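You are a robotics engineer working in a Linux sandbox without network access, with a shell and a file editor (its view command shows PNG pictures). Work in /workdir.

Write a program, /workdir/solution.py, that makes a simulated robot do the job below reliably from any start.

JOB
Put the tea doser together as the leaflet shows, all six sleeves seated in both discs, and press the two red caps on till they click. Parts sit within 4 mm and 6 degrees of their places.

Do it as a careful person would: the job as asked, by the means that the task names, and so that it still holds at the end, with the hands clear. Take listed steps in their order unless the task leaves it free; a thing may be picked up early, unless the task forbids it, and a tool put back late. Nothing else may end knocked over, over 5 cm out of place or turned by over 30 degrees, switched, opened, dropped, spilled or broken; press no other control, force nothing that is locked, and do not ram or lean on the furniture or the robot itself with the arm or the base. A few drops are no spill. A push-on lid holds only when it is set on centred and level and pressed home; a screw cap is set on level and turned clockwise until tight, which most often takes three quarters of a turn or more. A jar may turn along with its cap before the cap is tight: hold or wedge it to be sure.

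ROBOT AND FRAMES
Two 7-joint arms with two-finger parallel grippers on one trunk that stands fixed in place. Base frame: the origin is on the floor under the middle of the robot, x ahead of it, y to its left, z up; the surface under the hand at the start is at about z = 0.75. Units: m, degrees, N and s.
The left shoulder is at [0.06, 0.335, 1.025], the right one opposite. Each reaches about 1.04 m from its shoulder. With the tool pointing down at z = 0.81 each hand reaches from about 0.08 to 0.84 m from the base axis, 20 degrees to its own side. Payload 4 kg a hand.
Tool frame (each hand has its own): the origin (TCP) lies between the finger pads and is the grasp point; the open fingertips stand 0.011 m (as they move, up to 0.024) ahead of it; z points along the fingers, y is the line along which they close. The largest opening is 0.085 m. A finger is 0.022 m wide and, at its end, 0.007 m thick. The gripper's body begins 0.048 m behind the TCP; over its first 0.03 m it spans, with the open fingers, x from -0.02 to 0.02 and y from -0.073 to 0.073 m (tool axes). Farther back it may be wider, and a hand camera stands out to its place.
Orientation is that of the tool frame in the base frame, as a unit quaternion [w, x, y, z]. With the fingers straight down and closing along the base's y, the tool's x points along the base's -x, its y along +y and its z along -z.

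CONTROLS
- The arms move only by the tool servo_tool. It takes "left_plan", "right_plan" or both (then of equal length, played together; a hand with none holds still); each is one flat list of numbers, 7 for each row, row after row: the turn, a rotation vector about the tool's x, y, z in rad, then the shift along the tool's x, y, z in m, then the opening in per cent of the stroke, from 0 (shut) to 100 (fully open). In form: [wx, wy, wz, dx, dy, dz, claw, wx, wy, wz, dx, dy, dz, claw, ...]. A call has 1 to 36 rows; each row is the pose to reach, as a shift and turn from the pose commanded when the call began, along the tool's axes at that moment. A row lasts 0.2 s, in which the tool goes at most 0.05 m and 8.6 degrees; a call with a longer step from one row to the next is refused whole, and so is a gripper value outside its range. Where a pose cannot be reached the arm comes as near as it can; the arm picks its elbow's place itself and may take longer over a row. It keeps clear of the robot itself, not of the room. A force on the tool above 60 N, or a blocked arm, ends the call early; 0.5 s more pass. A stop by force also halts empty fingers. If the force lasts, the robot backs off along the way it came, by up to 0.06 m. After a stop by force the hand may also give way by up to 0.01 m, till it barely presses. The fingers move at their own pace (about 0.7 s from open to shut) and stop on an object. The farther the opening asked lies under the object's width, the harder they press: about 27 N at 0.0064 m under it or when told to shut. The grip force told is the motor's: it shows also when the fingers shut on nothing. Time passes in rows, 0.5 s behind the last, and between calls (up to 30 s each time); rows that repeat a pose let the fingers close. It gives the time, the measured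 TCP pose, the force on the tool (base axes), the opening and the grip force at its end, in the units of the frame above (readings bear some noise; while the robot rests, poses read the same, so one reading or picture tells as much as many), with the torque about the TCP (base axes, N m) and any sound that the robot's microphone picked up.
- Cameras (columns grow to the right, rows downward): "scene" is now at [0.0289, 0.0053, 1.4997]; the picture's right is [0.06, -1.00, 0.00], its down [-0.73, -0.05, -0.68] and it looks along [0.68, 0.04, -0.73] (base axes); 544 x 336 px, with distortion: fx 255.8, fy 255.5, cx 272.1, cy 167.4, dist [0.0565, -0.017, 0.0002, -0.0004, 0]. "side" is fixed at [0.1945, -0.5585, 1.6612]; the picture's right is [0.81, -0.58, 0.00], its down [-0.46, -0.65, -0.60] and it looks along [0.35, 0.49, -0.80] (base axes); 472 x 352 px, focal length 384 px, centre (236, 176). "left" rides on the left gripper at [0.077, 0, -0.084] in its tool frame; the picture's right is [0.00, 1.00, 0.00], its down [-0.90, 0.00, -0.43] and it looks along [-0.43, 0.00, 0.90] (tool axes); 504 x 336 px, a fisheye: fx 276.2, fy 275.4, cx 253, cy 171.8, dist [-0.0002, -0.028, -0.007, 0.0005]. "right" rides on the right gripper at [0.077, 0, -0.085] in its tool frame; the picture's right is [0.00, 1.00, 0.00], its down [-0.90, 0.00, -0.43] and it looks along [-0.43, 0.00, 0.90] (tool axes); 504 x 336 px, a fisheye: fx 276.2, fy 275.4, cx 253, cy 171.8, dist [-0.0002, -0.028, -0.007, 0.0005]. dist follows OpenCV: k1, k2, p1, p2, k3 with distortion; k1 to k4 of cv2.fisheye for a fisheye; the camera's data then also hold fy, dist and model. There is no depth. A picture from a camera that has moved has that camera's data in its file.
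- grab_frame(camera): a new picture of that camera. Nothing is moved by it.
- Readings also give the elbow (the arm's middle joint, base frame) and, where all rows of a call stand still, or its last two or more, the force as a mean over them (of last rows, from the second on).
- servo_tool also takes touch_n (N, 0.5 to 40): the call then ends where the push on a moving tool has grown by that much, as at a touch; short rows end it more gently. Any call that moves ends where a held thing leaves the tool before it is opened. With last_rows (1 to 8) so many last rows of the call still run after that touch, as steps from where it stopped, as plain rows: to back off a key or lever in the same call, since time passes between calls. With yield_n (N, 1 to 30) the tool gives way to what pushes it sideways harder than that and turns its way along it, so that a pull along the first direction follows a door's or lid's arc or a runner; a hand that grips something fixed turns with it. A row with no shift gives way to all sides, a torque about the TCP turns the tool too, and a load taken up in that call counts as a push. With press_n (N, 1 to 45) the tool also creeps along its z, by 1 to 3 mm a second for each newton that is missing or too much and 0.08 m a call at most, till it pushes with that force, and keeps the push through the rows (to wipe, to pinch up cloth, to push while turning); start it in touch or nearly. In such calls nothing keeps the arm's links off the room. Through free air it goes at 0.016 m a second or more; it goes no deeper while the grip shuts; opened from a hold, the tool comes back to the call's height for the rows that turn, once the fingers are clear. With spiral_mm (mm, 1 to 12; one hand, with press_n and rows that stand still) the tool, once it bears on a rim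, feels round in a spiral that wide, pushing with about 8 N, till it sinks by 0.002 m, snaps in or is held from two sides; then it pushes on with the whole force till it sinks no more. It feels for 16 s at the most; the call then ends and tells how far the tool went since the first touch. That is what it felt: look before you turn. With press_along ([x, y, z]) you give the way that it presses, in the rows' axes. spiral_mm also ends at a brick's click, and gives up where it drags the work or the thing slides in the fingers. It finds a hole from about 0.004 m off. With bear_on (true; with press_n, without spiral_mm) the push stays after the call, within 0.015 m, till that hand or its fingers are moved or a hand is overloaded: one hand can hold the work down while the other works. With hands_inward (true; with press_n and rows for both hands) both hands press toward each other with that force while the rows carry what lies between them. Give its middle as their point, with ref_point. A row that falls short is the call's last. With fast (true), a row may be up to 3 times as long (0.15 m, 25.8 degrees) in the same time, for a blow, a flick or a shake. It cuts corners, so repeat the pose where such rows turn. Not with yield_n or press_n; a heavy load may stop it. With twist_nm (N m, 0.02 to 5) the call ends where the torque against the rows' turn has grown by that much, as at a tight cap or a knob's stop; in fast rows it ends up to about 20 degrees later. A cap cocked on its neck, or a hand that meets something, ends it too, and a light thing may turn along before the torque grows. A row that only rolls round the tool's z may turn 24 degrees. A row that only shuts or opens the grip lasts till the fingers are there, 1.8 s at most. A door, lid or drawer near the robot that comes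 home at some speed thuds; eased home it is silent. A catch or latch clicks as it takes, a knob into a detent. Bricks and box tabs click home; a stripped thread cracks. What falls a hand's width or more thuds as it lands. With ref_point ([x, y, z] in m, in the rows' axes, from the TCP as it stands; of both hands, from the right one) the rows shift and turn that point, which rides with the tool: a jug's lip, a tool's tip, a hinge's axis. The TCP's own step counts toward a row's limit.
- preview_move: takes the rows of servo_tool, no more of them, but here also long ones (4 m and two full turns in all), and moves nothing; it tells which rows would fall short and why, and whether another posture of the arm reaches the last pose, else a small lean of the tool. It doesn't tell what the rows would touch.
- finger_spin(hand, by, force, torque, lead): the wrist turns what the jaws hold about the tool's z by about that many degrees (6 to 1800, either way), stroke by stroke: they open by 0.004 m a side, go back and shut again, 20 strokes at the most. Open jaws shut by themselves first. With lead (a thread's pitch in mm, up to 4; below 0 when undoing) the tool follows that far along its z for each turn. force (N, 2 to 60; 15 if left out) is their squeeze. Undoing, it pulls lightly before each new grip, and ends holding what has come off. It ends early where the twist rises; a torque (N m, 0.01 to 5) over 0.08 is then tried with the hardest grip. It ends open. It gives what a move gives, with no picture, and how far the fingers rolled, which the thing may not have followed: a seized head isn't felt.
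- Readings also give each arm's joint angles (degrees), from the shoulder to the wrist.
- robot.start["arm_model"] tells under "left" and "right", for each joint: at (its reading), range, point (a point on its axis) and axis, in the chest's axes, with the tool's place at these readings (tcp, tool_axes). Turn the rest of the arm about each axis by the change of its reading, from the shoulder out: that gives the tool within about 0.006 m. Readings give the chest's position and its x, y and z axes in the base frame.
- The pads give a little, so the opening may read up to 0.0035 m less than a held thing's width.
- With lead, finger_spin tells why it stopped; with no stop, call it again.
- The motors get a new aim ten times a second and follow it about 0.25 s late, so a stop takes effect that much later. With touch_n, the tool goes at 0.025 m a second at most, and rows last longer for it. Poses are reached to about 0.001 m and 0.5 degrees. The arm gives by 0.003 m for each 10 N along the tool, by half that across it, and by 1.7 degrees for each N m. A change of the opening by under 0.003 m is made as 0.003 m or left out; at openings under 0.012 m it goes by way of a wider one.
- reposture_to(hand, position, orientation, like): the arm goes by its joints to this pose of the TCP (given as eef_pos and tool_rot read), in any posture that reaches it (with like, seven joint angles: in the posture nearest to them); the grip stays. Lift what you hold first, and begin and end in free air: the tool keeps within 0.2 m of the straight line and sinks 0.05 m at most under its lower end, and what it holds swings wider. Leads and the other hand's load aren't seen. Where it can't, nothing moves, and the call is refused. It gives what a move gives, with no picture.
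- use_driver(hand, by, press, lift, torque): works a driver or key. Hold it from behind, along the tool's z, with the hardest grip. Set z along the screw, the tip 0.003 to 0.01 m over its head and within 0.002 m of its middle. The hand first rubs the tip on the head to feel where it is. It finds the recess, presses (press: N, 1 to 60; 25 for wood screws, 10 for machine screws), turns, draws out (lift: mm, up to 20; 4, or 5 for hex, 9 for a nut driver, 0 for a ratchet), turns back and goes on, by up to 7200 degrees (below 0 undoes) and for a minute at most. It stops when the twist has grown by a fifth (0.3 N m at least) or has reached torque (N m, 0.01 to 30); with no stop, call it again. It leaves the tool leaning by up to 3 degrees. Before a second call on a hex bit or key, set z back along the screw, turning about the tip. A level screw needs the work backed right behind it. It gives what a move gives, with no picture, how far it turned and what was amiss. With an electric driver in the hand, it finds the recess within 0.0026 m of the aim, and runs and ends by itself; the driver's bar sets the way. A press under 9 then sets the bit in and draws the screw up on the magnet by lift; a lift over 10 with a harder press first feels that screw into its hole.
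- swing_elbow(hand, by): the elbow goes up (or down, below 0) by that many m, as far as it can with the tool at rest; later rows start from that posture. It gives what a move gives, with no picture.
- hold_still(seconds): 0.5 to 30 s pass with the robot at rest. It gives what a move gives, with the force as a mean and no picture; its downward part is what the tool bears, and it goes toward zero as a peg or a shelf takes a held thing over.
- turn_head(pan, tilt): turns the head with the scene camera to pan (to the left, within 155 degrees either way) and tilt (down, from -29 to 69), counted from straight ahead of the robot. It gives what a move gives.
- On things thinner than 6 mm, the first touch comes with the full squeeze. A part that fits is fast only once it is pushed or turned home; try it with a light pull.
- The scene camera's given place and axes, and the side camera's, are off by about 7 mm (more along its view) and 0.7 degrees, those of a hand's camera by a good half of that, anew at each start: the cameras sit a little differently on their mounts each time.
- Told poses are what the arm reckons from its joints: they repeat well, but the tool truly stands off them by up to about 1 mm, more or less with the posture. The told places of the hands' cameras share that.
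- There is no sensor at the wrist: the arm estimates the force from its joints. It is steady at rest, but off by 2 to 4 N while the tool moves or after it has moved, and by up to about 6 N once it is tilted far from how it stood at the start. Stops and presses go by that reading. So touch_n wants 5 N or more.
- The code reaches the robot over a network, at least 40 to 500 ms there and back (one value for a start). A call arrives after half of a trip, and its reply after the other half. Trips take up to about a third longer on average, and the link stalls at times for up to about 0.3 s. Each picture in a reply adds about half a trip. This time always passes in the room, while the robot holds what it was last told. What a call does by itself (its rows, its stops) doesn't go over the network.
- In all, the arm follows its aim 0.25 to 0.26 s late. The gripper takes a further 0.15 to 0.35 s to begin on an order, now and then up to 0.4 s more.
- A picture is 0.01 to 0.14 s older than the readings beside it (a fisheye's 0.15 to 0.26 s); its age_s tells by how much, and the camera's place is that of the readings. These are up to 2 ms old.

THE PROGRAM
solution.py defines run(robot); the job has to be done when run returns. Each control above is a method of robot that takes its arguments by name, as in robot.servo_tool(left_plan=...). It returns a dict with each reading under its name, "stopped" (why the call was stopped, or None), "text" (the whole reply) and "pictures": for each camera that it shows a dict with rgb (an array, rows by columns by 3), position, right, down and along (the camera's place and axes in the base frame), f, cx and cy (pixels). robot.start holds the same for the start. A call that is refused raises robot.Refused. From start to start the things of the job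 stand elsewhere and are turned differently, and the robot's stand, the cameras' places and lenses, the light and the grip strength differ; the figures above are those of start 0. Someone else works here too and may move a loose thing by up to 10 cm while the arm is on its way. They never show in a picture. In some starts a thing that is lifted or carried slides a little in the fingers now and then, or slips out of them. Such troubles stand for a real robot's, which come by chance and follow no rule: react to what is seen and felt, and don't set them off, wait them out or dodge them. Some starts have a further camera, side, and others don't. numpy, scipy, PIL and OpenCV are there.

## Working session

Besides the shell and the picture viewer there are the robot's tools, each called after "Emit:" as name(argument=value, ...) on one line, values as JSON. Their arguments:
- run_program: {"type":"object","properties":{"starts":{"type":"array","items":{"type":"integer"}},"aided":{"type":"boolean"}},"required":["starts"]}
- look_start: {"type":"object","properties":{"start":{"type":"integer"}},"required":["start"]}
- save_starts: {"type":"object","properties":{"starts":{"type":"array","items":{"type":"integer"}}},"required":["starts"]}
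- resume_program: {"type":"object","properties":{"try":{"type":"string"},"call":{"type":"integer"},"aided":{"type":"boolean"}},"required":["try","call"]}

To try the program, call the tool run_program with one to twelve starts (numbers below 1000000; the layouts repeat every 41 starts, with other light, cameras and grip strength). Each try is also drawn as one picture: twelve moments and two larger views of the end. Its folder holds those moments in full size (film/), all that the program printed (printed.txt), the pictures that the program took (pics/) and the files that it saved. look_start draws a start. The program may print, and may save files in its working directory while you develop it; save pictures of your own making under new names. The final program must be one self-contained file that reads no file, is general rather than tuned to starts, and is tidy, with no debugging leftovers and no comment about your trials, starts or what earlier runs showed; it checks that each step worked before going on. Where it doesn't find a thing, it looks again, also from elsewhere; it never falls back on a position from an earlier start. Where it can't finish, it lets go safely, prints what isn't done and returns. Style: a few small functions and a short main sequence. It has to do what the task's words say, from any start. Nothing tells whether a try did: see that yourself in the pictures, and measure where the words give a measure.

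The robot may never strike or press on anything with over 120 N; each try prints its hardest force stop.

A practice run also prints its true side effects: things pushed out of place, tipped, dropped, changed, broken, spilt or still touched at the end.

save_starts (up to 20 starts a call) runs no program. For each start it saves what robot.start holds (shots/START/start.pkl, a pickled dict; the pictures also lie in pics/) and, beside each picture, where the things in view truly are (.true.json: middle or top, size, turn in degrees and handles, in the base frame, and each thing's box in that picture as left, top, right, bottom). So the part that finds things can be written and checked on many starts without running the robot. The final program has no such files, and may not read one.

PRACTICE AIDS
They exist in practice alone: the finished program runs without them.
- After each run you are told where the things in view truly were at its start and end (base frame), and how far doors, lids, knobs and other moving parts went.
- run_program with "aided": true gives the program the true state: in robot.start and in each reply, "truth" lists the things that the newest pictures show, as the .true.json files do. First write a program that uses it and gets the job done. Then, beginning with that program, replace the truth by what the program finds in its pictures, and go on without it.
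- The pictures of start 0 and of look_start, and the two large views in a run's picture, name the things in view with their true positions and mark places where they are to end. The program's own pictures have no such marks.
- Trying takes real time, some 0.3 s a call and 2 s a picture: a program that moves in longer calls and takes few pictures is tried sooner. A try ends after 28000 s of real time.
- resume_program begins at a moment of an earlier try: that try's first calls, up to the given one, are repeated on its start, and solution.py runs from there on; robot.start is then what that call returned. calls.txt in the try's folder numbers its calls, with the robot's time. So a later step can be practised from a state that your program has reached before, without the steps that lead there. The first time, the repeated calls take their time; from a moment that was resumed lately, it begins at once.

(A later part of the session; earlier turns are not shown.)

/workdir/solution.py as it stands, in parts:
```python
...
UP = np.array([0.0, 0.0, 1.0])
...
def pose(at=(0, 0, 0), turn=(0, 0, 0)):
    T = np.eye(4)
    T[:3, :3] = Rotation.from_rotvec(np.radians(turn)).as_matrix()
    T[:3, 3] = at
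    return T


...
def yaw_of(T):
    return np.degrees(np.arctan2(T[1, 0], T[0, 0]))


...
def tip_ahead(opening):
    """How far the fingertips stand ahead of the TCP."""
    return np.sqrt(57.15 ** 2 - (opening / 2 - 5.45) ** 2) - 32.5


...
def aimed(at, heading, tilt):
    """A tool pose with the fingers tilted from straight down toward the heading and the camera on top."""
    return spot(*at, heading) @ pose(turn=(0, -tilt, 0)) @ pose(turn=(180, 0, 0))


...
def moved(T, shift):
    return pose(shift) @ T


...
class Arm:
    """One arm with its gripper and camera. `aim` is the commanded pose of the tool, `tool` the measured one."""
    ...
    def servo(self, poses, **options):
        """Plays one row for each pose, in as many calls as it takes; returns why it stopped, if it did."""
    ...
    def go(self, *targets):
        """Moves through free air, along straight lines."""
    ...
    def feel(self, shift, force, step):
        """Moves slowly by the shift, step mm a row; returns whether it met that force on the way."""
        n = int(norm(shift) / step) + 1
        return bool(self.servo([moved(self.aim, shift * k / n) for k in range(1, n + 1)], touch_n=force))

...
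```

View /workdir/runs/013_start12/film.png

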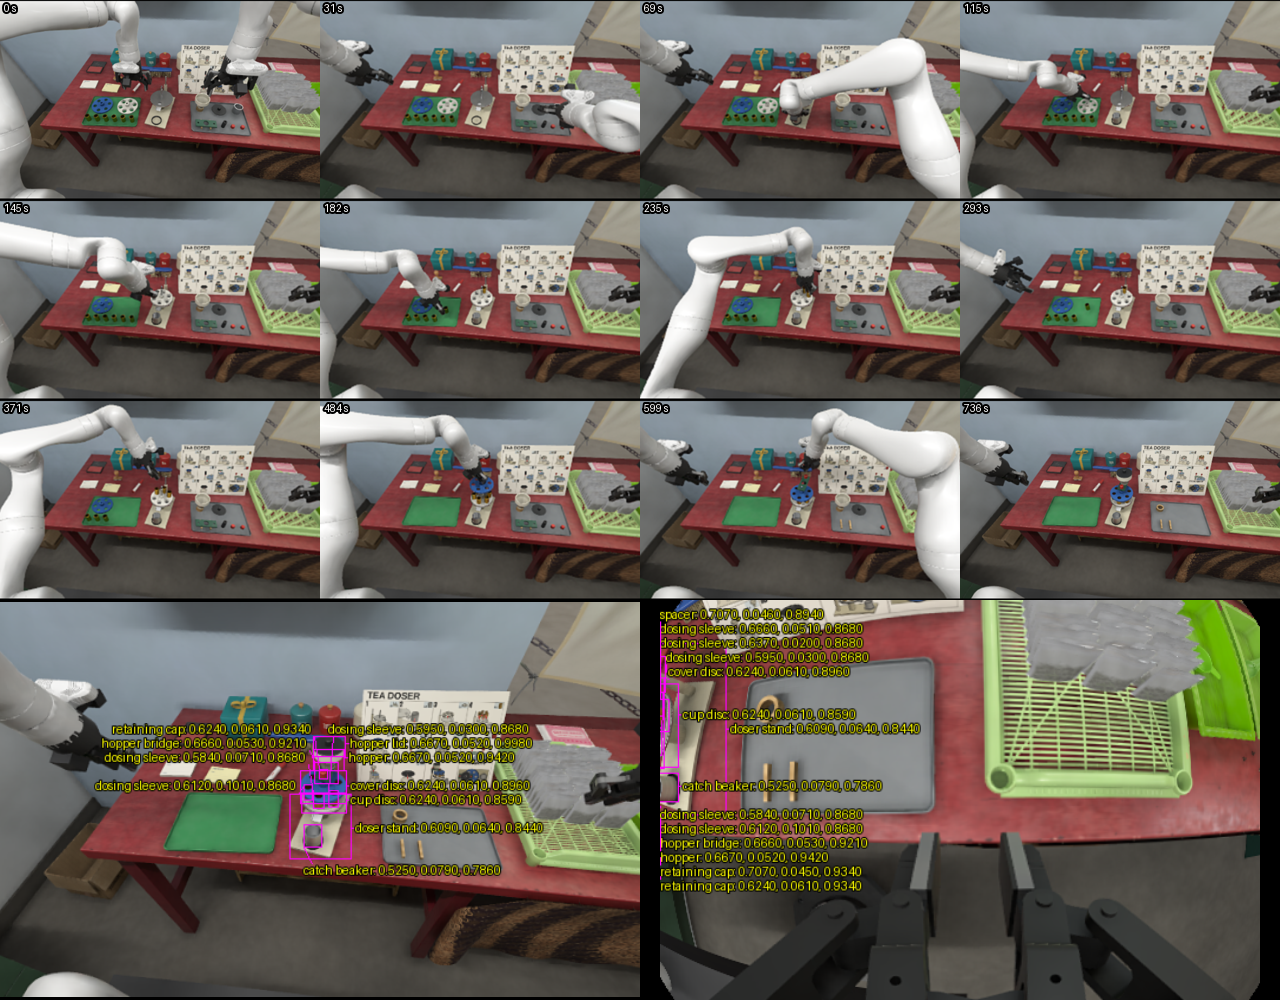

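```bash
cd /workdir && awk '/^STEP cap/{f=1} f' runs/013_start12/log.txt | grep -v '\[pic' | cut -c1-260 | sed -n '1,75p'; grep -n -i -E 'click|sound|thud' runs/013_start12/log.txt | cut -c1-300 | head
```

```text
STEP cap tilt 25 headings 45 34
      servo right 22 {} at [ 528.1 -339.8  839.7] miss [ 0.9  1.2 -0.  -0.  -0.1 -0.2] F [0.4 1.6 0.3] open 32.5  t=576.4  
   part 0.92 [ 1.   2.3 -0.1 -0.   0.  -0. ]
      servo right 3 {} at [ 527.3 -337.1  824.4] miss [-0.1 -0.4 -0.1 -0.  -0.1 -0.2] F [0.8 0.2 1.3] open 32.5  t=577.8  
      servo right 9 {'touch_n': 10} at [ 527.6 -336.8  784.9] miss [ 0.5 -0.3 -0.4  0.1 -0.1 -0.1] F [0.7 0.7 1.2] open 32.5  t=580.3  
      servo right 4 {} at [ 527.6 -336.8  785.1] miss [ 0.6 -0.3 -0.6 -0.  -0.1 -0.1] F [0.8 0.6 1.1] open 19.9  t=582.3  
      TRUTH retaining cap (0.53, -0.334, 0.763) -89.0 0 [0.754, 0.771]
   gripped 0.57 [-0.4  1.  -0.1  0.  -0.  -0. ] point [-0.3 -0.6 13.4]
      servo right 20 {} at [667.4  18.3 992.3] miss [ 0.1 -0.3 -1.4 -0.   0.3  0.1] F [0.6 1.7 0.7] open 19.9  t=587.1  
      TRUTH retaining cap (0.671, 0.02, 0.97) -100.0 0 [0.961, 0.978]
   held 0.79 [-0.6 -0.8 -0.6 -0.1  0.3  0. ]
   stand 56 0.93 [-1.6 -0.6 -0.1  0.2 -0.  -0.2]
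      servo right 4 {} at [702.2  42.1 977.3] miss [-0.   0.1 -0.6 -0.  -0.   0.1] F [ 0.3 -0.1 -0.1] open 19.9  t=588.8  
      TRUTH retaining cap (0.705, 0.044, 0.955) -100.0 0 [0.946, 0.963]
   held 0.91 [ 0.1  0.2 -0.4  0.  -0.1 -0. ]
   stand 73 0.93 [-1.4 -1.3 -0.1  0.1 -0.1 -0.3]
      servo right 3 {} at [704.4  42.4 973.1] miss [ 0.4  0.7 -1.   0.2  0.2 -0.2] F [ 0.2  0.3 -0.6] open 19.9  t=590.3  
   aligned [ 0.4 -0.4 15.1  0.2 -0.1  0.2]
      servo right 8 {'touch_n': 7} at [704.   43.3 965.5] miss [  4.9  -0.4 -10.1   0.1   0.1  -0.1] F [0.2 0.3 0.1] open 19.9 TOUCH t=592.3 ["stopped in row 7 (right hand): the force on the tool changed by as much as was asked; the commanded pose now lies on 
   down 0 [-0.1  0.4  7.5  0.2 -0.1  0.2]
      servo right 4 {} at [704.   42.4 965.9] miss [-0.3  0.7 -0.6 -0.   0.   0. ] F [ 0.3  1.4 -0.2] open 25.9  t=594.1  
      servo right 3 {} at [704.1  43.  977.1] miss [-0.1  0.3  0.1  0.   0.   0. ] F [ 0.2  1.1 -0.2] open 25.9  t=595.3  
      servo right 3 {} at [706.4  45.1 989.9] miss [-0.3  0.4 -0.4 -0.1 -0.  -0. ] F [1.6 0.3 0.2] open 25.9  t=596.6  
      servo right 4 {} at [706.4  45.1 989.9] miss [-0.2  0.3 -0.3 -0.1 -0.  -0. ] F [1.6 0.4 0.1] open 0.0  t=598.6  
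      servo right 3 {} at [706.5  45.3 984.7] miss [-0.2  0.3 -0.2 -0.1 -0.  -0. ] F [1.4 0.2 1.7] open 0.0  t=599.8  
      servo right 7 {'touch_n': 6} at [706.7  45.4 970.1] miss [ 0.2  0.3 -0.4 -0.1 -0.  -0. ] F [0.7 1.4 0.7] open 0.0  t=601.9  
   press [-0.7  1.2 -1. ] [  0.2  -0.3 -14.5]
      servo right 2 {} at [706.9  45.5 969.9] miss [ 1.4  0.6 -2.4 -0.1  0.1 -0. ] F [0.3 1.1 4. ] open 0.0  t=602.9  
   press [-1.1  0.9  2.3] [  0.4  -0.2 -14.7]
      servo right 2 {} at [706.7  45.5 969.9] miss [ 2.4  0.7 -4.7 -0.2  0.3 -0.1] F [0.7 0.9 5.6] open 0.0  t=603.9  
   press [-0.7  0.7  3.9] [  0.2  -0.2 -14.7]
      servo right 2 {} at [706.8  45.5 969.8] miss [ 3.5  1.  -6.8 -0.2  0.5 -0.1] F [0.3 0.6 7.6] open 0.0  t=604.9  
   press [-1.1  0.4  5.9] [  0.3  -0.2 -14.8]
      servo right 2 {} at [706.8  45.6 969.7] miss [ 4.7  1.1 -8.9 -0.3  0.4  0. ] F [-1.1 -1.4 10.7] open 0.0  t=606.0  
   press [-2.5 -1.6  9. ] [  0.3  -0.1 -14.9]
      servo right 2 {} at [706.5  45.5 969.7] miss [  6.    1.  -11.   -0.3   0.8   0. ] F [ 0.9  0.2 12.3] open 0.0  t=607.0  
   press [-0.5  0.  10.6] [ -0.   -0.2 -14.9]
      servo right 2 {} at [706.5  45.5 969.6] miss [  7.1   1.1 -13.2  -0.2   0.9   0. ] F [ 0.4 -0.8 15.1] open 0.0  t=608.0  
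   press [-1.  -1.  13.4] [ -0.   -0.2 -15. ]
      servo right 2 {} at [706.8  45.1 969.6] miss [  8.4   1.5 -15.3  -0.3   1.   -0. ] F [ 0.1 -1.1 16.7] open 0.0  t=609.0  
   press [-1.3 -1.3 15. ] [  0.3  -0.6 -15. ]
      servo right 2 {} at [706.7  45.3 968.6] miss [  9.4   1.2 -16.5  -0.3   1.   -0. ] F [-2.1 -2.2 17.9] open 0.0  t=610.1 ['heard: snap'] {'heard': 'snap'}
   press [-3.5 -2.4 16.2] [  0.2  -0.4 -16. ]
      servo right 2 {} at [706.5  45.3 968.6] miss [ 11.1   1.1 -18.5  -0.4   1.4  -0. ] F [-1.6 -1.9 20. ] open 0.0  t=611.1  
   press [-3.  -2.1 18.3] [ -0.   -0.4 -16. ]
      servo right 2 {} at [706.5  45.2 968.6] miss [ 12.8   1.2 -20.5  -0.3   1.5  -0. ] F [-1.4 -0.7 21.8] open 0.0  t=612.1  
   press [-2.8 -0.9 20.1] [ -0.   -0.5 -16. ]
      servo right 2 {} at [706.1  44.9 968.4] miss [ 13.8   1.4 -22.5  -0.4   1.7  -0.1] F [-1.3 -0.4 24.6] open 0.0  t=613.1  
   press [-2.7 -0.6 22.9] [ -0.4  -0.8 -16.2]
      servo right 2 {} at [706.   44.9 968.4] miss [ 15.3   1.6 -24.6  -0.4   2.   -0.1] F [-1.7 -0.7 26.4] open 0.0  t=614.2  
   press [-3.1 -0.9 24.7] [ -0.5  -0.8 -16.2]
      servo right 2 {} at [705.9  44.8 968.4] miss [ 16.8   1.8 -26.7  -0.4   2.1  -0.1] F [-1.2 -1.1 29.1] open 0.0  t=615.2  
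   press [-2.6 -1.3 27.4] [ -0.6  -0.9 -16.2]
      servo right 2 {} at [705.9  44.8 968.3] miss [ 18.3   1.9 -28.6  -0.5   2.2  -0.1] F [-1.7 -1.4 31.2] open 0.0  t=616.2  
   press [-3.1 -1.6 29.5] [ -0.6  -0.9 -16.3]
      servo right 2 {} at [705.7  44.7 968.3] miss [ 19.8   1.9 -30.7  -0.6   2.6  -0.1] F [-0.9 -1.6 33.8] open 0.0  t=617.2  
   press [-2.3 -1.8 32.1] [ -0.8  -1.  -16.3]
      servo right 2 {} at [705.7  44.7 968.8] miss [ 21.6   1.9 -33.1  -0.5   2.7  -0.1] F [-0.9  0.   2.3] open 0.0 STOP stopped in row 2 (right hand): the arm was blocked; the commanded pose is now the measured one t=618.8 ['stops so far: 1', 'stopped in row
      servo right 6 {} at [ 706.8   45.9 1013.7] miss [-0.1 -0.   1.   0.1 -0.2  0.2] F [ 0.7 -1.3 -1.1] open 0.0  t=620.6 ['stops so far: 1'] {'stops so far': 1}
      servo right 4 {} at [ 706.8   45.8 1013.6] miss [-0.2  0.1  0.8  0.  -0.1  0.1] F [ 0.6 -1.2 -1.1] open 39.9  t=622.6 ['stops so far: 1'] {'stops so far': 1}
      TRUTH retaining cap (0.707, 0.045, 0.934) -95.0 0 [0.926, 0.943]
   SEATED cap 0.83 [-0.2  0.1  0.1 -0.  -0.  -0. ] from seat [-0.4  0.5  0.2  0.2 -0.1  0.2]
      servo right 4 {} at [668.7  18.2 990.2] miss [0.1 0.5 0.9 0.1 0.1 0.2] F [0.7 0.4 0.1] open 39.9  t=624.3 ['stops so far: 1'] {'stops so far': 1}
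STEP cap tilt 20 headings -40 34
      servo right 23 {} at [ 528.7 -383.   839.7] miss [ 0.6 -0.7  0.2  0.1 -0.  -0.1] F [0.7 0.2 1.1] open 31.8  t=629.8 ['stops so far: 1'] {'stops so far': 1}
   part 0.87 [-0.9 -0.  -0.1  0.   0.   0. ]
      servo right 3 {} at [ 527.4 -383.7  824.7] miss [ 0.8  0.1  0.3  0.1 -0.  -0.1] F [ 0.  -0.2  1.4] open 31.8  t=631.3 ['stops so far: 1'] {'stops so far': 1}
      servo right 9 {'touch_n': 10} at [ 527.6 -383.5  784.2] miss [ 0.4 -0.2  0.7  0.1 -0.  -0.2] F [ 0.  -0.3  2.2] open 31.8  t=633.7 ['stops so far: 1'] {'stops so far': 1}
      servo right 4 {} at [ 527.5 -383.5  784.3] miss [ 0.4 -0.2  0.6  0.1 -0.  -0.2] F [ 0.2 -0.5  2.2] open 19.9  t=635.7 ['stops so far: 1'] {'stops so far': 1}
      TRUTH retaining cap (0.53, -0.386, 0.763) -90.0 0 [0.754, 0.771]
   gripped 0.79 [-0.9 -1.  -0.1  0.   0.   0. ] point [-0.7  1.5 12. ]
      servo right 22 {} at [587.5  38.  993.7] miss [-0.3 -0.2  0.9  0.2  0.1 -0.1] F [-0.7  0.4 -0.8] open 19.9  t=641.0 ['stops so far: 1'] {'stops so far': 1}
      TRUTH retaining cap (0.59, 0.04, 0.972) -15.0 0 [0.963, 0.98]
   held 0.71 [ 1.9  0.9 -0.9 -0.1  0.2 -0. ]
   stand 67 0.7 [-0.5  0.6 -0.3  0.1  0.   0.2]
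```

```bash
cd /workdir && grep TRUTH runs/013_start12/log.txt | cut -c1-200 | tail -60; ls runs/013_start12; cat runs/013_start12/printed.txt | head -30
```

```text
      TRUTH dosing sleeve (0.553, 0.021, 0.981) -25.0 0 [0.961, 1.001]
      TRUTH dosing sleeve (0.596, 0.031, 0.964) -26.0 0 [0.944, 0.984]
      TRUTH dosing sleeve (0.595, 0.031, 0.879) -27.0 0 [0.859, 0.899]
      TRUTH cup disc (0.624, 0.061, 0.859) -74.0 0 [0.844, 0.874]
      TRUTH dosing sleeve (0.595, 0.03, 0.868) -26.0 0 [0.848, 0.888]
      TRUTH dosing sleeve (0.505, 0.412, 0.774) -86.0 0 [0.754, 0.794]
      TRUTH dosing sleeve (0.581, 0.129, 0.981) -180.0 0 [0.961, 1.001]
      TRUTH dosing sleeve (0.612, 0.101, 0.965) 180.0 0 [0.944, 0.985]
      TRUTH dosing sleeve (0.613, 0.101, 0.879) 179.0 1 [0.859, 0.899]
      TRUTH cup disc (0.625, 0.061, 0.859) -74.0 0 [0.844, 0.874]
      TRUTH dosing sleeve (0.614, 0.101, 0.868) 179.0 0 [0.848, 0.888]
      TRUTH dosing sleeve (0.595, 0.031, 0.868) -27.0 0 [0.848, 0.888]
      TRUTH dosing sleeve (0.654, 0.091, 0.868) -106.0 0 [0.848, 0.888]
      TRUTH dosing sleeve (0.636, 0.02, 0.868) -121.0 0 [0.848, 0.888]
      TRUTH dosing sleeve (0.666, 0.051, 0.868) -62.0 0 [0.848, 0.888]
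      TRUTH dosing sleeve (0.541, 0.064, 0.98) -82.0 0 [0.96, 1.0]
      TRUTH dosing sleeve (0.584, 0.073, 0.965) -83.0 1 [0.945, 0.985]
      TRUTH dosing sleeve (0.584, 0.072, 0.879) -83.0 1 [0.859, 0.899]
      TRUTH cup disc (0.625, 0.061, 0.859) -75.0 0 [0.844, 0.874]
      TRUTH dosing sleeve (0.584, 0.072, 0.868) -83.0 0 [0.848, 0.888]
      TRUTH dosing sleeve (0.614, 0.102, 0.868) 179.0 0 [0.848, 0.888]
      TRUTH dosing sleeve (0.595, 0.03, 0.868) -28.0 0 [0.848, 0.888]
      TRUTH dosing sleeve (0.666, 0.05, 0.868) -62.0 0 [0.848, 0.888]
      TRUTH cover disc (0.53, 0.142, 0.974) -136.0 0 [0.96, 0.988]
      TRUTH cover disc (0.625, 0.062, 0.959) -136.0 0 [0.944, 0.973]
      TRUTH cup disc (0.624, 0.061, 0.859) -73.0 0 [0.844, 0.874]
      TRUTH cover disc (0.624, 0.061, 0.896) -131.0 0 [0.882, 0.91]
      TRUTH dosing sleeve (0.584, 0.071, 0.868) -81.0 0 [0.848, 0.888]
      TRUTH dosing sleeve (0.612, 0.101, 0.868) -180.0 0 [0.848, 0.888]
      TRUTH dosing sleeve (0.653, 0.092, 0.868) -105.0 0 [0.848, 0.888]
      TRUTH dosing sleeve (0.637, 0.02, 0.868) -119.0 0 [0.848, 0.888]
      TRUTH dosing sleeve (0.666, 0.051, 0.868) -60.0 0 [0.848, 0.888]
      TRUTH spacer (0.529, -0.286, 0.777) -89.0 0 [0.754, 0.8]
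      TRUTH spacer (0.673, 0.024, 0.984) -10.0 0 [0.961, 1.008]
      TRUTH spacer (0.706, 0.045, 0.969) -10.0 0 [0.946, 0.992]
      TRUTH spacer (0.707, 0.046, 0.958) -10.0 0 [0.935, 0.981]
      TRUTH spacer (0.707, 0.046, 0.894) -10.0 0 [0.871, 0.917]
      TRUTH hopper bridge (0.551, 0.075, 0.968) 169.0 0 [0.963, 0.972]
      TRUTH hopper bridge (0.665, 0.053, 0.949) 169.0 1 [0.945, 0.954]
      TRUTH hopper bridge (0.665, 0.053, 0.921) 169.0 0 [0.917, 0.925]
      TRUTH retaining cap (0.53, -0.334, 0.763) -89.0 0 [0.754, 0.771]
      TRUTH retaining cap (0.671, 0.02, 0.97) -100.0 0 [0.961, 0.978]
      TRUTH retaining cap (0.705, 0.044, 0.955) -100.0 0 [0.946, 0.963]
      TRUTH retaining cap (0.707, 0.045, 0.934) -95.0 0 [0.926, 0.943]
      TRUTH retaining cap (0.53, -0.386, 0.763) -90.0 0 [0.754, 0.771]
      TRUTH retaining cap (0.59, 0.04, 0.972) -15.0 0 [0.963, 0.98]
      TRUTH retaining cap (0.626, 0.06, 0.954) -15.0 0 [0.945, 0.963]
      TRUTH doser stand (0.609, 0.064, 0.844) 169.0 0 [0.75, 0.937]
      TRUTH hopper bridge (0.666, 0.053, 0.921) 169.0 0 [0.917, 0.925]
      TRUTH retaining cap (0.624, 0.061, 0.934) -26.0 0 [0.926, 0.943]
      TRUTH hopper (0.639, -0.167, 0.803) -89.0 0 [0.754, 0.852]
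      TRUTH hopper (0.596, 0.004, 1.023) -70.0 0 [0.974, 1.072]
      TRUTH hopper lid (0.639, -0.277, 0.768) -89.0 0 [0.754, 0.782]
      TRUTH hopper (0.667, 0.052, 0.993) -70.0 0 [0.943, 1.042]
      TRUTH hopper (0.667, 0.052, 0.98) -70.0 0 [0.931, 1.029]
      TRUTH spacer (0.707, 0.046, 0.894) -9.0 0 [0.871, 0.917]
      TRUTH hopper (0.667, 0.052, 0.942) -70.0 0 [0.893, 0.991]
      TRUTH hopper lid (0.592, 0.003, 1.031) -60.0 0 [1.017, 1.045]
      TRUTH hopper lid (0.667, 0.052, 1.016) -60.0 0 [1.002, 1.03]
      TRUTH hopper lid (0.667, 0.052, 0.998) -60.0 0 [0.984, 1.012]
calls.txt
film
film.png
log.txt
pics
printed.txt
rec.pkl
solution.py
sleeve the sleeve is not where it was
sleeve the sleeve does not go into its place
left to do: []
```

```bash
cd /workdir && grep -n heard runs/013_start12/log.txt | cut -c1-250; awk '/^STEP sleeve tilt 10 headings -5 -46/{f=1} f' runs/013_start12/log.txt | cut -c1-200 | sed -n '1,62p'
```

```text
632:      servo right 2 {} at [706.7  45.3 968.6] miss [  9.4   1.2 -16.5  -0.3   1.   -0. ] F [-2.1 -2.2 17.9] open 0.0  t=610.1 ['heard: snap'] {'heard': 'snap'}
708:      servo right 2 {} at [626.3  62.7 968.3] miss [ 12.7  -0.4 -25.6  -0.2   1.5  -0.1] F [-2.8 -2.8 33. ] open 0.0  t=667.8 ['heard: snap', 'stops so far: 1'] {'heard': 'snap', 'stops so far': 1}
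STEP sleeve tilt 10 headings -5 -46
      servo left 15 {} at [597.  265.2 859.8] miss [-0.6  0.1  0.1 -0.  -0.1 -0.1] F [ 0.2  0.9 -1.1] open 38.5  t=211.0  
      [pic 92 ]
   part 0.98 [-1.   0.4 -0.  -0.  -0.  -0. ]
      servo left 3 {} at [596.6 265.4 844.6] miss [ 0.   0.3  0.4 -0.  -0.1 -0.1] F [-0.9  3.3  1.1] open 38.5  t=212.5  
      servo left 9 {'touch_n': 10} at [596.4 265.6 805. ] miss [-0.1  0.  -0.2 -0.  -0.1  0.1] F [0.4 2.5 1.7] open 38.5  t=214.9  
      servo left 4 {} at [596.4 265.7 805.1] miss [-0.1 -0.1 -0.3 -0.  -0.1 -0. ] F [0.4 2.5 1.7] open 25.5  t=216.9  
      [pic 96 ]
   gripped 0.65 [ 0.3 -0.  -0.   0.   0.   0. ] point [ 0.5  0.  12.4]
      servo left 16 {} at [ 609.5   54.7 1010.8] miss [ 0.3 -0.   0.2  0.1  0.3 -0.2] F [-0.2  2.2 -0.9] open 25.5  t=221.0  
      [pic 98 ]
      TRUTH dosing sleeve (0.611, 0.054, 0.98) -127.0 0 [0.96, 1.0]
   held 0.68 [-1.5  0.9 -0.2 -0.1  0.7 -0. ]
   stand 314 0.88 [ 1.2 -0.4 -0.4 -0.   0.   0.1]
   base 0.74 [ 1.2  0.6  0.7 -0.1 -0.  -0.4]
      servo left 4 {} at [636.1  22.6 996.4] miss [-0.5  0.5 -0.2 -0.  -0.1 -0. ] F [ 2.2  2.7 -1. ] open 25.5  t=222.7  
      [pic 100 ]
      TRUTH dosing sleeve (0.638, 0.021, 0.965) -127.0 0 [0.945, 0.985]
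   held 0.69 [ 0.3 -0.1  0.  -0.1  0.4  0. ]
   stand 304 0.92 [-0.1  0.1 -0.3 -0.  -0.  -0.1]
   base 0.75 [-0.1  0.6  0.3  0.   0.   0.1]
      servo left 3 {} at [636.   22.7 996.4] miss [-0.7 -0.1 -0.2  0.   0.2 -0. ] F [ 0.9  1.3 -0.3] open 25.5  t=224.2  
      servo left 18 {'touch_n': 10} at [635.9  23.  910.4] miss [-1.  -0.2  0.7 -0.   0.1 -0. ] F [ 0.   0.3 -1.1] open 25.5  t=228.4  
      [pic 103 ]
      TRUTH dosing sleeve (0.637, 0.021, 0.88) -127.0 1 [0.86, 0.9]
   held 0.6 [-0.2 -0.7  0.8  0.3 -0.1  0. ]
   stand 274 0.87 [ 0.2 -0.   0.8  0.1  0.1 -0.1]
   base 0.78 [-0.4  0.1 -0.9 -0.1 -0.2  0. ]
      servo left 3 {} at [637.8  22.9 908.2] miss [ 0.3 -0.5 -0.5 -0.  -0.1 -0.1] F [-0.1  1.8 -0.3] open 25.5  t=229.9  
   aligned [ 0.2  0.5  9.5 -0.1  0.1  0.1]
      servo left 6 {'touch_n': 7} at [637.1  22.7 902.2] miss [ 1.2  0.3 -7.3 -0.1 -0.2 -0.1] F [ 2.5  1.6 -0.3] open 25.5 TOUCH t=231.7 ["stopped in row 6 (left hand): the force on the tool changed b
   down 0 [-0.3 -0.2  3.5 -0.1  0.2  0.1]
      [pic 106 ]
      TRUTH dosing sleeve (0.639, 0.021, 0.871) -127.0 1 [0.851, 0.892]
      TRUTH dosing sleeve (0.666, 0.053, 0.868) -58.0 0 [0.848, 0.888]
   held 0.64 [ 1.8  0.6  2.1  0.  -0.6 -0. ]
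   stand 259 0.82 [-0.   0.   0.  -0.1 -0.  -0. ]
   base 0.71 [ 0.2 -0.7 -0.5  0.1  0.1  0.7]
      servo left 3 {} at [636.7  23.6 903.4] miss [ 0.5 -0.1 -0.6  0.3  0.1  0.1] F [ 0.8  1.6 -0.6] open 25.5  t=233.2  
   aligned [ 0.6  0.4  7.3  0.3 -0.2 -0. ]
      servo left 5 {'touch_n': 7} at [636.8  23.5 899.1] miss [ 1.7 -0.1 -6.6  0.2  0.1  0.1] F [-0.5  1.   1.5] open 25.5 TOUCH t=234.9 ["stopped in row 5 (left hand): the force on the tool changed b
   down 1 [ 0.7  0.4  3.   0.3 -0.2 -0. ]
      servo left 3 {} at [636.7  23.4 901.7] miss [-0.8  0.1  0.3 -0.2 -0.2 -0. ] F [-1.   2.  -1.9] open 25.5  t=236.2  
   aligned [ 0.4 -0.2  5.5 -0.2  0.2 -0. ]
      servo left 4 {'touch_n': 7} at [636.9  23.7 899.1] miss [ 0.6 -0.2 -7.   0.  -0.1  0. ] F [ 0.3  1.8 -0.1] open 25.5 TOUCH t=237.7 ["stopped in row 4 (left hand): the force on the tool changed b
   down 2 [ 0.4  0.3  2.9 -0.   0.1 -0. ]
      servo left 3 {} at [637.8  23.9 902.1] miss [ 0.4  0.   0.1 -0.2 -0.2 -0. ] F [ 0.4  1.8 -0.8] open 25.5  t=238.9  
   aligned [ 0.9  0.9  5.9 -0.2  0.2 -0. ]
      servo left 4 {'touch_n': 7} at [637.8  23.7 899.1] miss [ 1.7  0.2 -6.8  0.  -0.1  0. ] F [1.2 2.6 0.3] open 25.5 TOUCH t=240.4 ["stopped in row 4 (left hand): the force on the tool changed by a
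   down 3 [ 1.1  0.9  2.9 -0.   0.1 -0. ]
      servo left 3 {} at [636.8  24.5 901.9] miss [ 0.5  0.2  0.3 -0.4  0.2 -0. ] F [ 1.   1.1 -0.6] open 25.5  t=241.6  
   aligned [ 0.   0.5  5.8 -0.4 -0.2 -0. ]
      servo left 4 {'touch_n': 7} at [636.7  24.7 899.1] miss [ 1.5  0.1 -6.8 -0.3  0.1 -0. ] F [0.9 1.2 3. ] open 25.5 TOUCH t=243.1 ["stopped in row 4 (left hand): the force on the tool changed by a
   down 4 [-0.2  0.6  3.  -0.4 -0.2 -0. ]
      servo left 3 {} at [636.   24.4 901.9] miss [ 0.6 -0.3  0.3 -0.1 -0.1 -0. ] F [0.1 0.1 0.8] open 25.5  t=244.3  
   aligned [-0.7  0.1  5.7 -0.1  0.1 -0. ]
      servo left 4 {'touch_n': 7} at [636.1  24.6 898.9] miss [ 1.6 -0.4 -6.6  0.1  0.1  0. ] F [-0.2  0.   2.3] open 25.5 TOUCH t=245.8 ["stopped in row 4 (left hand): the force on the tool changed b
   down 5 [-0.6  0.5  2.8  0.1 -0.1 -0. ]
      servo left 3 {} at [634.5  24.1 901.9] miss [-0.9 -0.1 -0.2  0.   0.   0. ] F [-0.4  1.2 -2. ] open 25.5  t=247.1  
   aligned [-1.6 -0.9  5.7  0.  -0.  -0. ]
      servo left 4 {'touch_n': 7} at [635.   23.7 899.1] miss [ 1.2 -0.1 -6.8  0.   0.   0. ] F [-0.4  2.6  1.6] open 25.5 TOUCH t=248.6 ["stopped in row 4 (left hand): the force on the tool changed b
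   down 6 [-0.9 -0.9  2.9  0.  -0.  -0. ]
```

```bash
cd /workdir
grep -n -E ' (59[5-9]|60[0-3]|65[0-6])\.[0-9]' runs/013_start12/calls.txt | cut -c1-160; head -3 runs/013_start12/calls.txt | cut -c1-200; grep -E 'stopped in row' runs/013_start12/log.txt | head -1 | cut -c150-700
```

```text
317:317 595.3 s servo_tool
318:318 596.6 s servo_tool
319:319 598.6 s servo_tool
320:320 599.8 s servo_tool
321:321 601.9 s servo_tool
322:322 602.9 s servo_tool
323:323 603.9 s servo_tool
356:356 650.4 s servo_tool
357:357 652.2 s servo_tool
358:358 653.4 s servo_tool
359:359 655.4 s servo_tool
360:360 656.5 s servo_tool
1 10.0 s reposture_to
2 16.5 s reposture_to
3 19.3 s servo_tool
 row 5 (left hand): the force on the tool changed by as much as was asked; the commanded pose now lies on the row's line, as far along as the tool got"] {'stopped in row 5 (left hand)': "the force on the tool changed by as much as was asked; the commanded pose now lies on the row's line, as far along as the tool got"}
```

```bash
cd /workdir && cat src/[a-y]_*.py > solution.py && cat >> solution.py <<'EOF'

def run(robot):
    arm = Arm(robot, "right"); arm.asked = 0
    over = arm.aim
    arm.feel(-25 * UP, 6, 2.5)
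    for force in (15, 25, 35, 45):
        arm.servo([arm.aim] * 10, press_n=force, press_along=(-UP @ arm.aim[:3, :3]).tolist())
        print(force, arm.tool[:3,3].round(1), arm.force, 'snap' in arm.text)
    for k in range(3):
        arm.servo([moved(arm.aim, UP*3)]*3)
    arm.go(over)
EOF
cat src/z_dev.py >> solution.py
```

```text
(no output)
```

Emit:
resume_program(try="013_start12", call=360, aided=true)

```text
start 12: the program ran to its end; ended at 673 s after 9 calls; force stops 0; side effects: doser cap1 is still touched; picture: runs/014_start12/film.png
truly, at the start (base frame, m): doser stand middle [0.608, 0.064, 0.844], turned 169.0 degrees; cup disc middle [0.616, 0.268, 0.769], turned -72.0 degrees; cover disc middle [0.607, 0.422, 0.768], turned -72.0 degrees; dosing sleeve middle [0.501, 0.462, 0.774], turned -87.0 degrees; dosing sleeve middle [0.504, 0.413, 0.774], turned -87.0 degrees; dosing sleeve middle [0.506, 0.364, 0.774], turned -87.0 degrees; dosing sleeve middle [0.509, 0.315, 0.774], turned -87.0 degrees; dosing sleeve middle [0.512, 0.266, 0.774], turned -87.0 degrees; dosing sleeve middle [0.515, 0.217, 0.774], turned -87.0 degrees; spacer middle [0.53, -0.285, 0.777], turned -89.0 degrees; hopper bridge middle [0.529, -0.192, 0.77], turned -89.0 degrees; hopper middle [0.638, -0.167, 0.803], turned -89.0 degrees; hopper lid middle [0.64, -0.277, 0.768], turned -89.0 degrees; catch beaker middle [0.641, -0.375, 0.778], turned -89.0 degrees; retaining cap middle [0.531, -0.335, 0.762], turned -89.0 degrees; retaining cap middle [0.531, -0.385, 0.762], turned -89.0 degrees
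truly, at the end (base frame, m): doser stand middle [0.609, 0.064, 0.844], turned 169.0 degrees; cup disc middle [0.624, 0.061, 0.859], turned -73.0 degrees; cover disc middle [0.624, 0.061, 0.896], turned -131.0 degrees; dosing sleeve middle [0.584, 0.071, 0.868], turned -81.0 degrees; dosing sleeve middle [0.612, 0.101, 0.868], turned -180.0 degrees; dosing sleeve middle [0.596, 0.03, 0.868], turned -26.0 degrees; dosing sleeve middle [0.653, 0.092, 0.868], turned -105.0 degrees; dosing sleeve middle [0.637, 0.02, 0.868], turned -119.0 degrees; dosing sleeve middle [0.666, 0.052, 0.868], turned -60.0 degrees; spacer middle [0.707, 0.046, 0.894], turned -9.0 degrees; hopper bridge middle [0.666, 0.054, 0.921], turned 169.0 degrees; hopper middle [0.638, -0.167, 0.803], turned -89.0 degrees; hopper lid middle [0.64, -0.277, 0.768], turned -89.0 degrees; catch beaker middle [0.525, 0.079, 0.786], turned -85.0 degrees; retaining cap middle [0.707, 0.045, 0.934], turned -95.0 degrees; retaining cap middle [0.624, 0.062, 0.934], turned -26.0 degrees
15 [626.6  62.8 969.4] [-2.3 -1.7 14.9] False
25 [626.8  63.  968.8] [-3.6 -3.4 25.6] False
35 [626.1  62.7 967.8] [-9.4 -7.  35.3] True
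45 [626.   62.7 967.7] [-11.1  -9.1  44.7] False
```

```bash
cd /workdir && cut -c1-420 runs/014_start12/log.txt; cat runs/014_start12/printed.txt | tail -5
```

```text
      servo right 11 {'touch_n': 6} at [626.5  62.8 969.8] miss [  8.7  -0.1 -23.6  -0.1   0.2   0.1] F [1.6 1.5 2.8] open 0.0 TOUCH t=657.9 ['stops so far: 1', "stopped in row 4 (right hand): the force on the tool changed by as much as was asked; the commanded pose now lies on the row's line, as far along as the tool got"] {'stops so far': 1, 'stopped in row 4 (right hand)': "the force on the tool changed by as much
      servo right 10 {'press_n': 15, 'press_along': [-0.34925652136970003, -0.0033987594527997156, 0.9370209873396209]} at [626.6  62.8 969.4] miss [-0.1  0.1  0.4  0.2  0.2 -0.1] F [-2.3 -1.7 14.9] open 0.0  t=660.5 ['stops so far: 1'] {'stops so far': 1}
      servo right 10 {'press_n': 25, 'press_along': [-0.34925652136970003, -0.003398759452799716, 0.9370209873396209]} at [626.8  63.  968.8] miss [-0.   0.   1.1  0.2  0.7 -0. ] F [-3.6 -3.4 25.6] open 0.0  t=663.1 ['stops so far: 1'] {'stops so far': 1}
      servo right 10 {'press_n': 35, 'press_along': [-0.34925652136970003, -0.0033987594527997165, 0.9370209873396209]} at [626.1  62.7 967.8] miss [-1.1 -0.2  1.7  0.1  0.9 -0. ] F [-9.4 -7.  35.3] open 0.0  t=665.8 ['heard: snap', 'stops so far: 1'] {'heard': 'snap', 'stops so far': 1}
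      servo right 10 {'press_n': 45, 'press_along': [-0.34925652136970003, -0.0033987594527997173, 0.9370209873396209]} at [626.   62.7 967.7] miss [-1.2 -0.2  1.8  0.   1.2 -0.1] F [-11.1  -9.1  44.7] open 0.0  t=668.4 ['stops so far: 1'] {'stops so far': 1}
      servo right 3 {} at [626.   62.7 967.7] miss [-2.2 -0.2  4.6  0.1  1.2 -0. ] F [-9.9 -7.3 42.2] open 0.0  t=669.6 ['stops so far: 1'] {'stops so far': 1}
      servo right 3 {} at [626.1  62.8 967.8] miss [-3.1 -0.3  7.4  0.2  1.  -0. ] F [-9.4 -7.7 39.1] open 0.0  t=670.9 ['stops so far: 1'] {'stops so far': 1}
      servo right 3 {} at [626.1  62.7 967.8] miss [-4.2 -0.2 10.2  0.1  1.  -0.1] F [-8.  -5.7 35.6] open 0.0  t=672.1 ['stops so far: 1'] {'stops so far': 1}
      servo right 3 {} at [626.   62.7 967.7] miss [-1.2 -0.3  1.7 -0.   1.6  0. ] F [-11.   -8.4  45.8] open 0.0  t=673.3 ['stops so far: 1'] {'stops so far': 1}
15 [626.6  62.8 969.4] [-2.3 -1.7 14.9] False
25 [626.8  63.  968.8] [-3.6 -3.4 25.6] False
35 [626.1  62.7 967.8] [-9.4 -7.  35.3] True
45 [626.   62.7 967.7] [-11.1  -9.1  44.7] False
```

```bash
cd /workdir && cat src/[a-y]_*.py > solution.py && cat >> solution.py <<'EOF'

def run(robot):
    arm = Arm(robot, "right"); arm.asked = 0
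    over = arm.aim
    arm.feel(-25 * UP, 6, 2.5)
    for force in (15, 22, 30, 38, 45):
        arm.servo([moved(arm.aim, 0.4 * arm.force * (1, 1, 0))] * 8, press_n=force, press_along=(-UP @ arm.aim[:3, :3]).tolist())
        print(force, arm.tool[:3,3].round(1), arm.force, 'snap' in arm.text)
    for k in range(3):
        arm.servo([moved(arm.aim, -UP*3)]*3)
    for k in range(9):
        arm.servo([moved(arm.aim, UP*10)]*3)
EOF
cat src/z_dev.py >> solution.py
```

```text
(no output)
```

Emit:
resume_program(try="013_start12", call=320, aided=true)

```text
start 12: the program ran to its end; ended at 630 s after 18 calls; force stops 0; side effects: none; picture: runs/015_start12/film.png
truly, at the start (base frame, m): doser stand middle [0.608, 0.064, 0.844], turned 169.0 degrees; cup disc middle [0.616, 0.268, 0.769], turned -72.0 degrees; cover disc middle [0.607, 0.422, 0.768], turned -72.0 degrees; dosing sleeve middle [0.501, 0.462, 0.774], turned -87.0 degrees; dosing sleeve middle [0.504, 0.413, 0.774], turned -87.0 degrees; dosing sleeve middle [0.506, 0.364, 0.774], turned -87.0 degrees; dosing sleeve middle [0.509, 0.315, 0.774], turned -87.0 degrees; dosing sleeve middle [0.512, 0.266, 0.774], turned -87.0 degrees; dosing sleeve middle [0.515, 0.217, 0.774], turned -87.0 degrees; spacer middle [0.53, -0.285, 0.777], turned -89.0 degrees; hopper bridge middle [0.529, -0.192, 0.77], turned -89.0 degrees; hopper middle [0.638, -0.167, 0.803], turned -89.0 degrees; hopper lid middle [0.64, -0.277, 0.768], turned -89.0 degrees; catch beaker middle [0.641, -0.375, 0.778], turned -89.0 degrees; retaining cap middle [0.531, -0.335, 0.762], turned -89.0 degrees; retaining cap middle [0.531, -0.385, 0.762], turned -89.0 degrees
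truly, at the end (base frame, m): doser stand middle [0.609, 0.064, 0.844], turned 169.0 degrees; cup disc middle [0.625, 0.061, 0.859], turned -73.0 degrees; cover disc middle [0.624, 0.061, 0.896], turned -131.0 degrees; dosing sleeve middle [0.584, 0.07, 0.868], turned -81.0 degrees; dosing sleeve middle [0.612, 0.101, 0.868], turned -180.0 degrees; dosing sleeve middle [0.596, 0.03, 0.868], turned -26.0 degrees; dosing sleeve middle [0.653, 0.092, 0.868], turned -104.0 degrees; dosing sleeve middle [0.637, 0.02, 0.868], turned -119.0 degrees; dosing sleeve middle [0.666, 0.051, 0.868], turned -60.0 degrees; spacer middle [0.707, 0.046, 0.894], turned -9.0 degrees; hopper bridge middle [0.666, 0.053, 0.921], turned 169.0 degrees; hopper middle [0.638, -0.167, 0.803], turned -89.0 degrees; hopper lid middle [0.64, -0.277, 0.768], turned -89.0 degrees; catch beaker middle [0.525, 0.079, 0.786], turned -85.0 degrees; retaining cap middle [0.707, 0.045, 0.934], turned -95.0 degrees; retaining cap middle [0.531, -0.385, 0.762], turned -89.0 degrees
15 [706.8  45.4 969.4] [-1.   0.  14.6] False
22 [706.8  45.5 967.7] [-3.3 -1.7 21.4] True
30 [706.6  45.4 967.6] [-4.3 -3.4 29.6] False
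38 [706.3  45.2 968.9] [-0.2  1.1  2.8] False
45 [706.3  45.1 968.8] [-1.8  0.5  3.8] False
```

```bash
cd /workdir && sed -E "s/'press_along': \[[^]]*\]//" runs/015_start12/log.txt | cut -c1-260
```

```text
      servo right 11 {'touch_n': 6} at [706.7  45.3 969.9] miss [ 4.4 -0.1 -8.9 -0.1  0.5 -0.1] F [0.7 1.1 1.4] open 0.0 TOUCH t=602.7 ["stopped in row 11 (right hand): the force on the tool changed by as much as was asked; the commanded pose now lies on the r
      servo right 8 {'press_n': 15, } at [706.8  45.4 969.4] miss [-0.5  0.2  0.3  0.1  0.3  0.1] F [-1.   0.  14.6] open 0.0  t=604.9  
      servo right 8 {'press_n': 22, } at [706.8  45.5 967.7] miss [-0.9  0.3  2.   0.1  0.7  0.1] F [-3.3 -1.7 21.4] open 0.0  t=607.1 ['heard: snap'] {'heard': 'snap'}
      servo right 8 {'press_n': 30, } at [706.6  45.4 967.6] miss [ 0.2  0.5  2.6 -0.   1.2  0.1] F [-4.3 -3.4 29.6] open 0.0  t=609.4  
      servo right 8 {'press_n': 38, } at [706.3  45.2 968.9] miss [ 2.4  0.3  2.3 -0.2  1.9  0.2] F [-0.2  1.1  2.8] open 0.0 STOP stopped in row 8 (right hand): the arm was blocked; the commanded pose is now the measured one t=612.1 ['stops so far: 1', 'stopp
      servo right 8 {'press_n': 45, } at [706.3  45.1 968.8] miss [-0.3  0.5 -0.  -0.3  1.6 -0.2] F [-1.8  0.5  3.8] open 0.0 STOP stopped in row 8 (right hand): the arm was blocked; the commanded pose is now the measured one t=614.8 ['stops so far: 2', 'stopp
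      servo right 3 {} at [706.5  45.3 968.7] miss [ 1.7 -0.  -2.4 -0.1  0.2 -0. ] F [-3.1 -0.1  6.9] open 0.0  t=616.0 ['stops so far: 2'] {'stops so far': 2}
      servo right 3 {} at [706.5  45.3 968.7] miss [ 3.1  0.  -5.   0.   0.4 -0. ] F [-3.8 -0.7  8.8] open 0.0  t=617.3 ['stops so far: 2'] {'stops so far': 2}
      servo right 3 {} at [706.5  45.3 968.6] miss [ 4.5  0.  -7.6 -0.   0.5 -0. ] F [-5.1 -1.5 11.7] open 0.0  t=618.5 ['stops so far: 2'] {'stops so far': 2}
      servo right 3 {} at [706.8  45.4 968.8] miss [ 0.   0.   1.2  0.  -0.  -0. ] F [-1.8  0.9  3.2] open 0.0  t=619.7 ['stops so far: 2'] {'stops so far': 2}
      servo right 3 {} at [706.6  45.3 977.4] miss [-0.9 -0.   2.3  0.1  0.1  0. ] F [ 0.6  0.7 -1.2] open 0.0  t=620.9 ['stops so far: 2'] {'stops so far': 2}
      servo right 3 {} at [707.5  45.2 987.7] miss [-0.1  0.6  2.3  0.1  0.1  0. ] F [-0.9  1.4 -1.4] open 0.0  t=622.2 ['stops so far: 2'] {'stops so far': 2}
      servo right 3 {} at [707.1  45.7 997.8] miss [-0.1 -0.1  2.2  0.1  0.1  0. ] F [0.5 0.3 0.2] open 0.0  t=623.4 ['stops so far: 2'] {'stops so far': 2}
      servo right 3 {} at [ 707.1   45.5 1007.7] miss [-0.2  0.1  2.3  0.1  0.1  0. ] F [ 0.1  0.3 -1.6] open 0.0  t=624.6 ['stops so far: 2'] {'stops so far': 2}
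      servo right 3 {} at [ 707.    45.2 1017.4] miss [-0.6  0.3  2.4  0.1  0.1  0. ] F [-0.2  1.8 -0.7] open 0.0  t=625.9 ['stops so far: 2'] {'stops so far': 2}
      servo right 3 {} at [ 707.4   45.1 1028. ] miss [-0.1  0.6  2.   0.1  0.1  0. ] F [ 1.5  1.  -1.4] open 0.0  t=627.1 ['stops so far: 2'] {'stops so far': 2}
      servo right 3 {} at [ 707.4   45.1 1037.5] miss [-0.3  0.6  2.5  0.1  0.1  0. ] F [ 0.8  2.  -1.1] open 0.0  t=628.3 ['stops so far: 2'] {'stops so far': 2}
      servo right 3 {} at [ 707.3   45.5 1047.9] miss [-0.   0.2  2.2  0.1  0.1  0. ] F [ 1.   0.8 -0.6] open 0.0  t=629.5 ['stops so far: 2'] {'stops so far': 2}
```

```bash
cd /workdir && cat src/[a-y]_*.py > solution.py && cat >> solution.py <<'EOF'

def run(robot):
    arm = Arm(robot, "right"); arm.asked = 0
    over = arm.aim
    def up():
        arm.servo([moved(arm.aim, UP*z) for z in (10,20,30,40,50,60,60,60)]); arm.aim = arm.tool
    arm.feel(-25 * UP, 6, 2.5)
    arm.servo([arm.aim] * 30, press_n=45, press_along=(-UP @ arm.aim[:3, :3]).tolist())
    up(); arm.go(over)
    arm.feel(-25 * UP, 6, 2.5)
    arm.servo([arm.aim] * 30, press_n=38, press_along=(-UP @ arm.aim[:3, :3]).tolist())
    up(); arm.go(over)
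    arm.feel(-25 * UP, 6, 2.5)
    arm.servo([arm.aim] * 30, press_n=45)
    up(); arm.go(over)
    tip = (over @ pose((-10, 0, tip_ahead(0))))[:3, 3]
    over = aimed(tip, yaw_of(over), 15) @ pose((10, 0, -tip_ahead(0)))
    arm.go(over)
    arm.feel(-25 * UP, 6, 2.5)
    arm.servo([arm.aim] * 30, press_n=45, press_along=(-UP @ arm.aim[:3, :3]).tolist())
    up(); arm.go(over)
EOF
cat src/z_dev.py >> solution.py
```

```text
(no output)
```

Emit:
resume_program(try="013_start12", call=320)

```text
start 12: the program ran to its end; ended at 655 s after 17 calls; force stops 0; side effects: none; picture: runs/016_start12/film.png
truly, at the start (base frame, m): doser stand middle [0.608, 0.064, 0.844], turned 169.0 degrees; cup disc middle [0.616, 0.268, 0.769], turned -72.0 degrees; cover disc middle [0.607, 0.422, 0.768], turned -72.0 degrees; dosing sleeve middle [0.501, 0.462, 0.774], turned -87.0 degrees; dosing sleeve middle [0.504, 0.413, 0.774], turned -87.0 degrees; dosing sleeve middle [0.506, 0.364, 0.774], turned -87.0 degrees; dosing sleeve middle [0.509, 0.315, 0.774], turned -87.0 degrees; dosing sleeve middle [0.512, 0.266, 0.774], turned -87.0 degrees; dosing sleeve middle [0.515, 0.217, 0.774], turned -87.0 degrees; spacer middle [0.53, -0.285, 0.777], turned -89.0 degrees; hopper bridge middle [0.529, -0.192, 0.77], turned -89.0 degrees; hopper middle [0.638, -0.167, 0.803], turned -89.0 degrees; hopper lid middle [0.64, -0.277, 0.768], turned -89.0 degrees; catch beaker middle [0.641, -0.375, 0.778], turned -89.0 degrees; retaining cap middle [0.531, -0.335, 0.762], turned -89.0 degrees; retaining cap middle [0.531, -0.385, 0.762], turned -89.0 degrees
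truly, at the end (base frame, m): doser stand middle [0.609, 0.064, 0.844], turned 169.0 degrees; cup disc middle [0.625, 0.061, 0.859], turned -73.0 degrees; cover disc middle [0.624, 0.061, 0.896], turned -131.0 degrees; dosing sleeve middle [0.584, 0.07, 0.868], turned -81.0 degrees; dosing sleeve middle [0.612, 0.101, 0.868], turned -180.0 degrees; dosing sleeve middle [0.596, 0.03, 0.868], turned -26.0 degrees; dosing sleeve middle [0.653, 0.092, 0.868], turned -104.0 degrees; dosing sleeve middle [0.637, 0.02, 0.868], turned -119.0 degrees; dosing sleeve middle [0.666, 0.051, 0.868], turned -60.0 degrees; spacer middle [0.707, 0.045, 0.894], turned -10.0 degrees; hopper bridge middle [0.665, 0.053, 0.921], turned 170.0 degrees; hopper middle [0.638, -0.167, 0.803], turned -89.0 degrees; hopper lid middle [0.64, -0.277, 0.768], turned -89.0 degrees; catch beaker middle [0.525, 0.079, 0.786], turned -85.0 degrees; retaining cap middle [0.707, 0.045, 0.934], turned -95.0 degrees; retaining cap middle [0.531, -0.385, 0.762], turned -89.0 degrees
```

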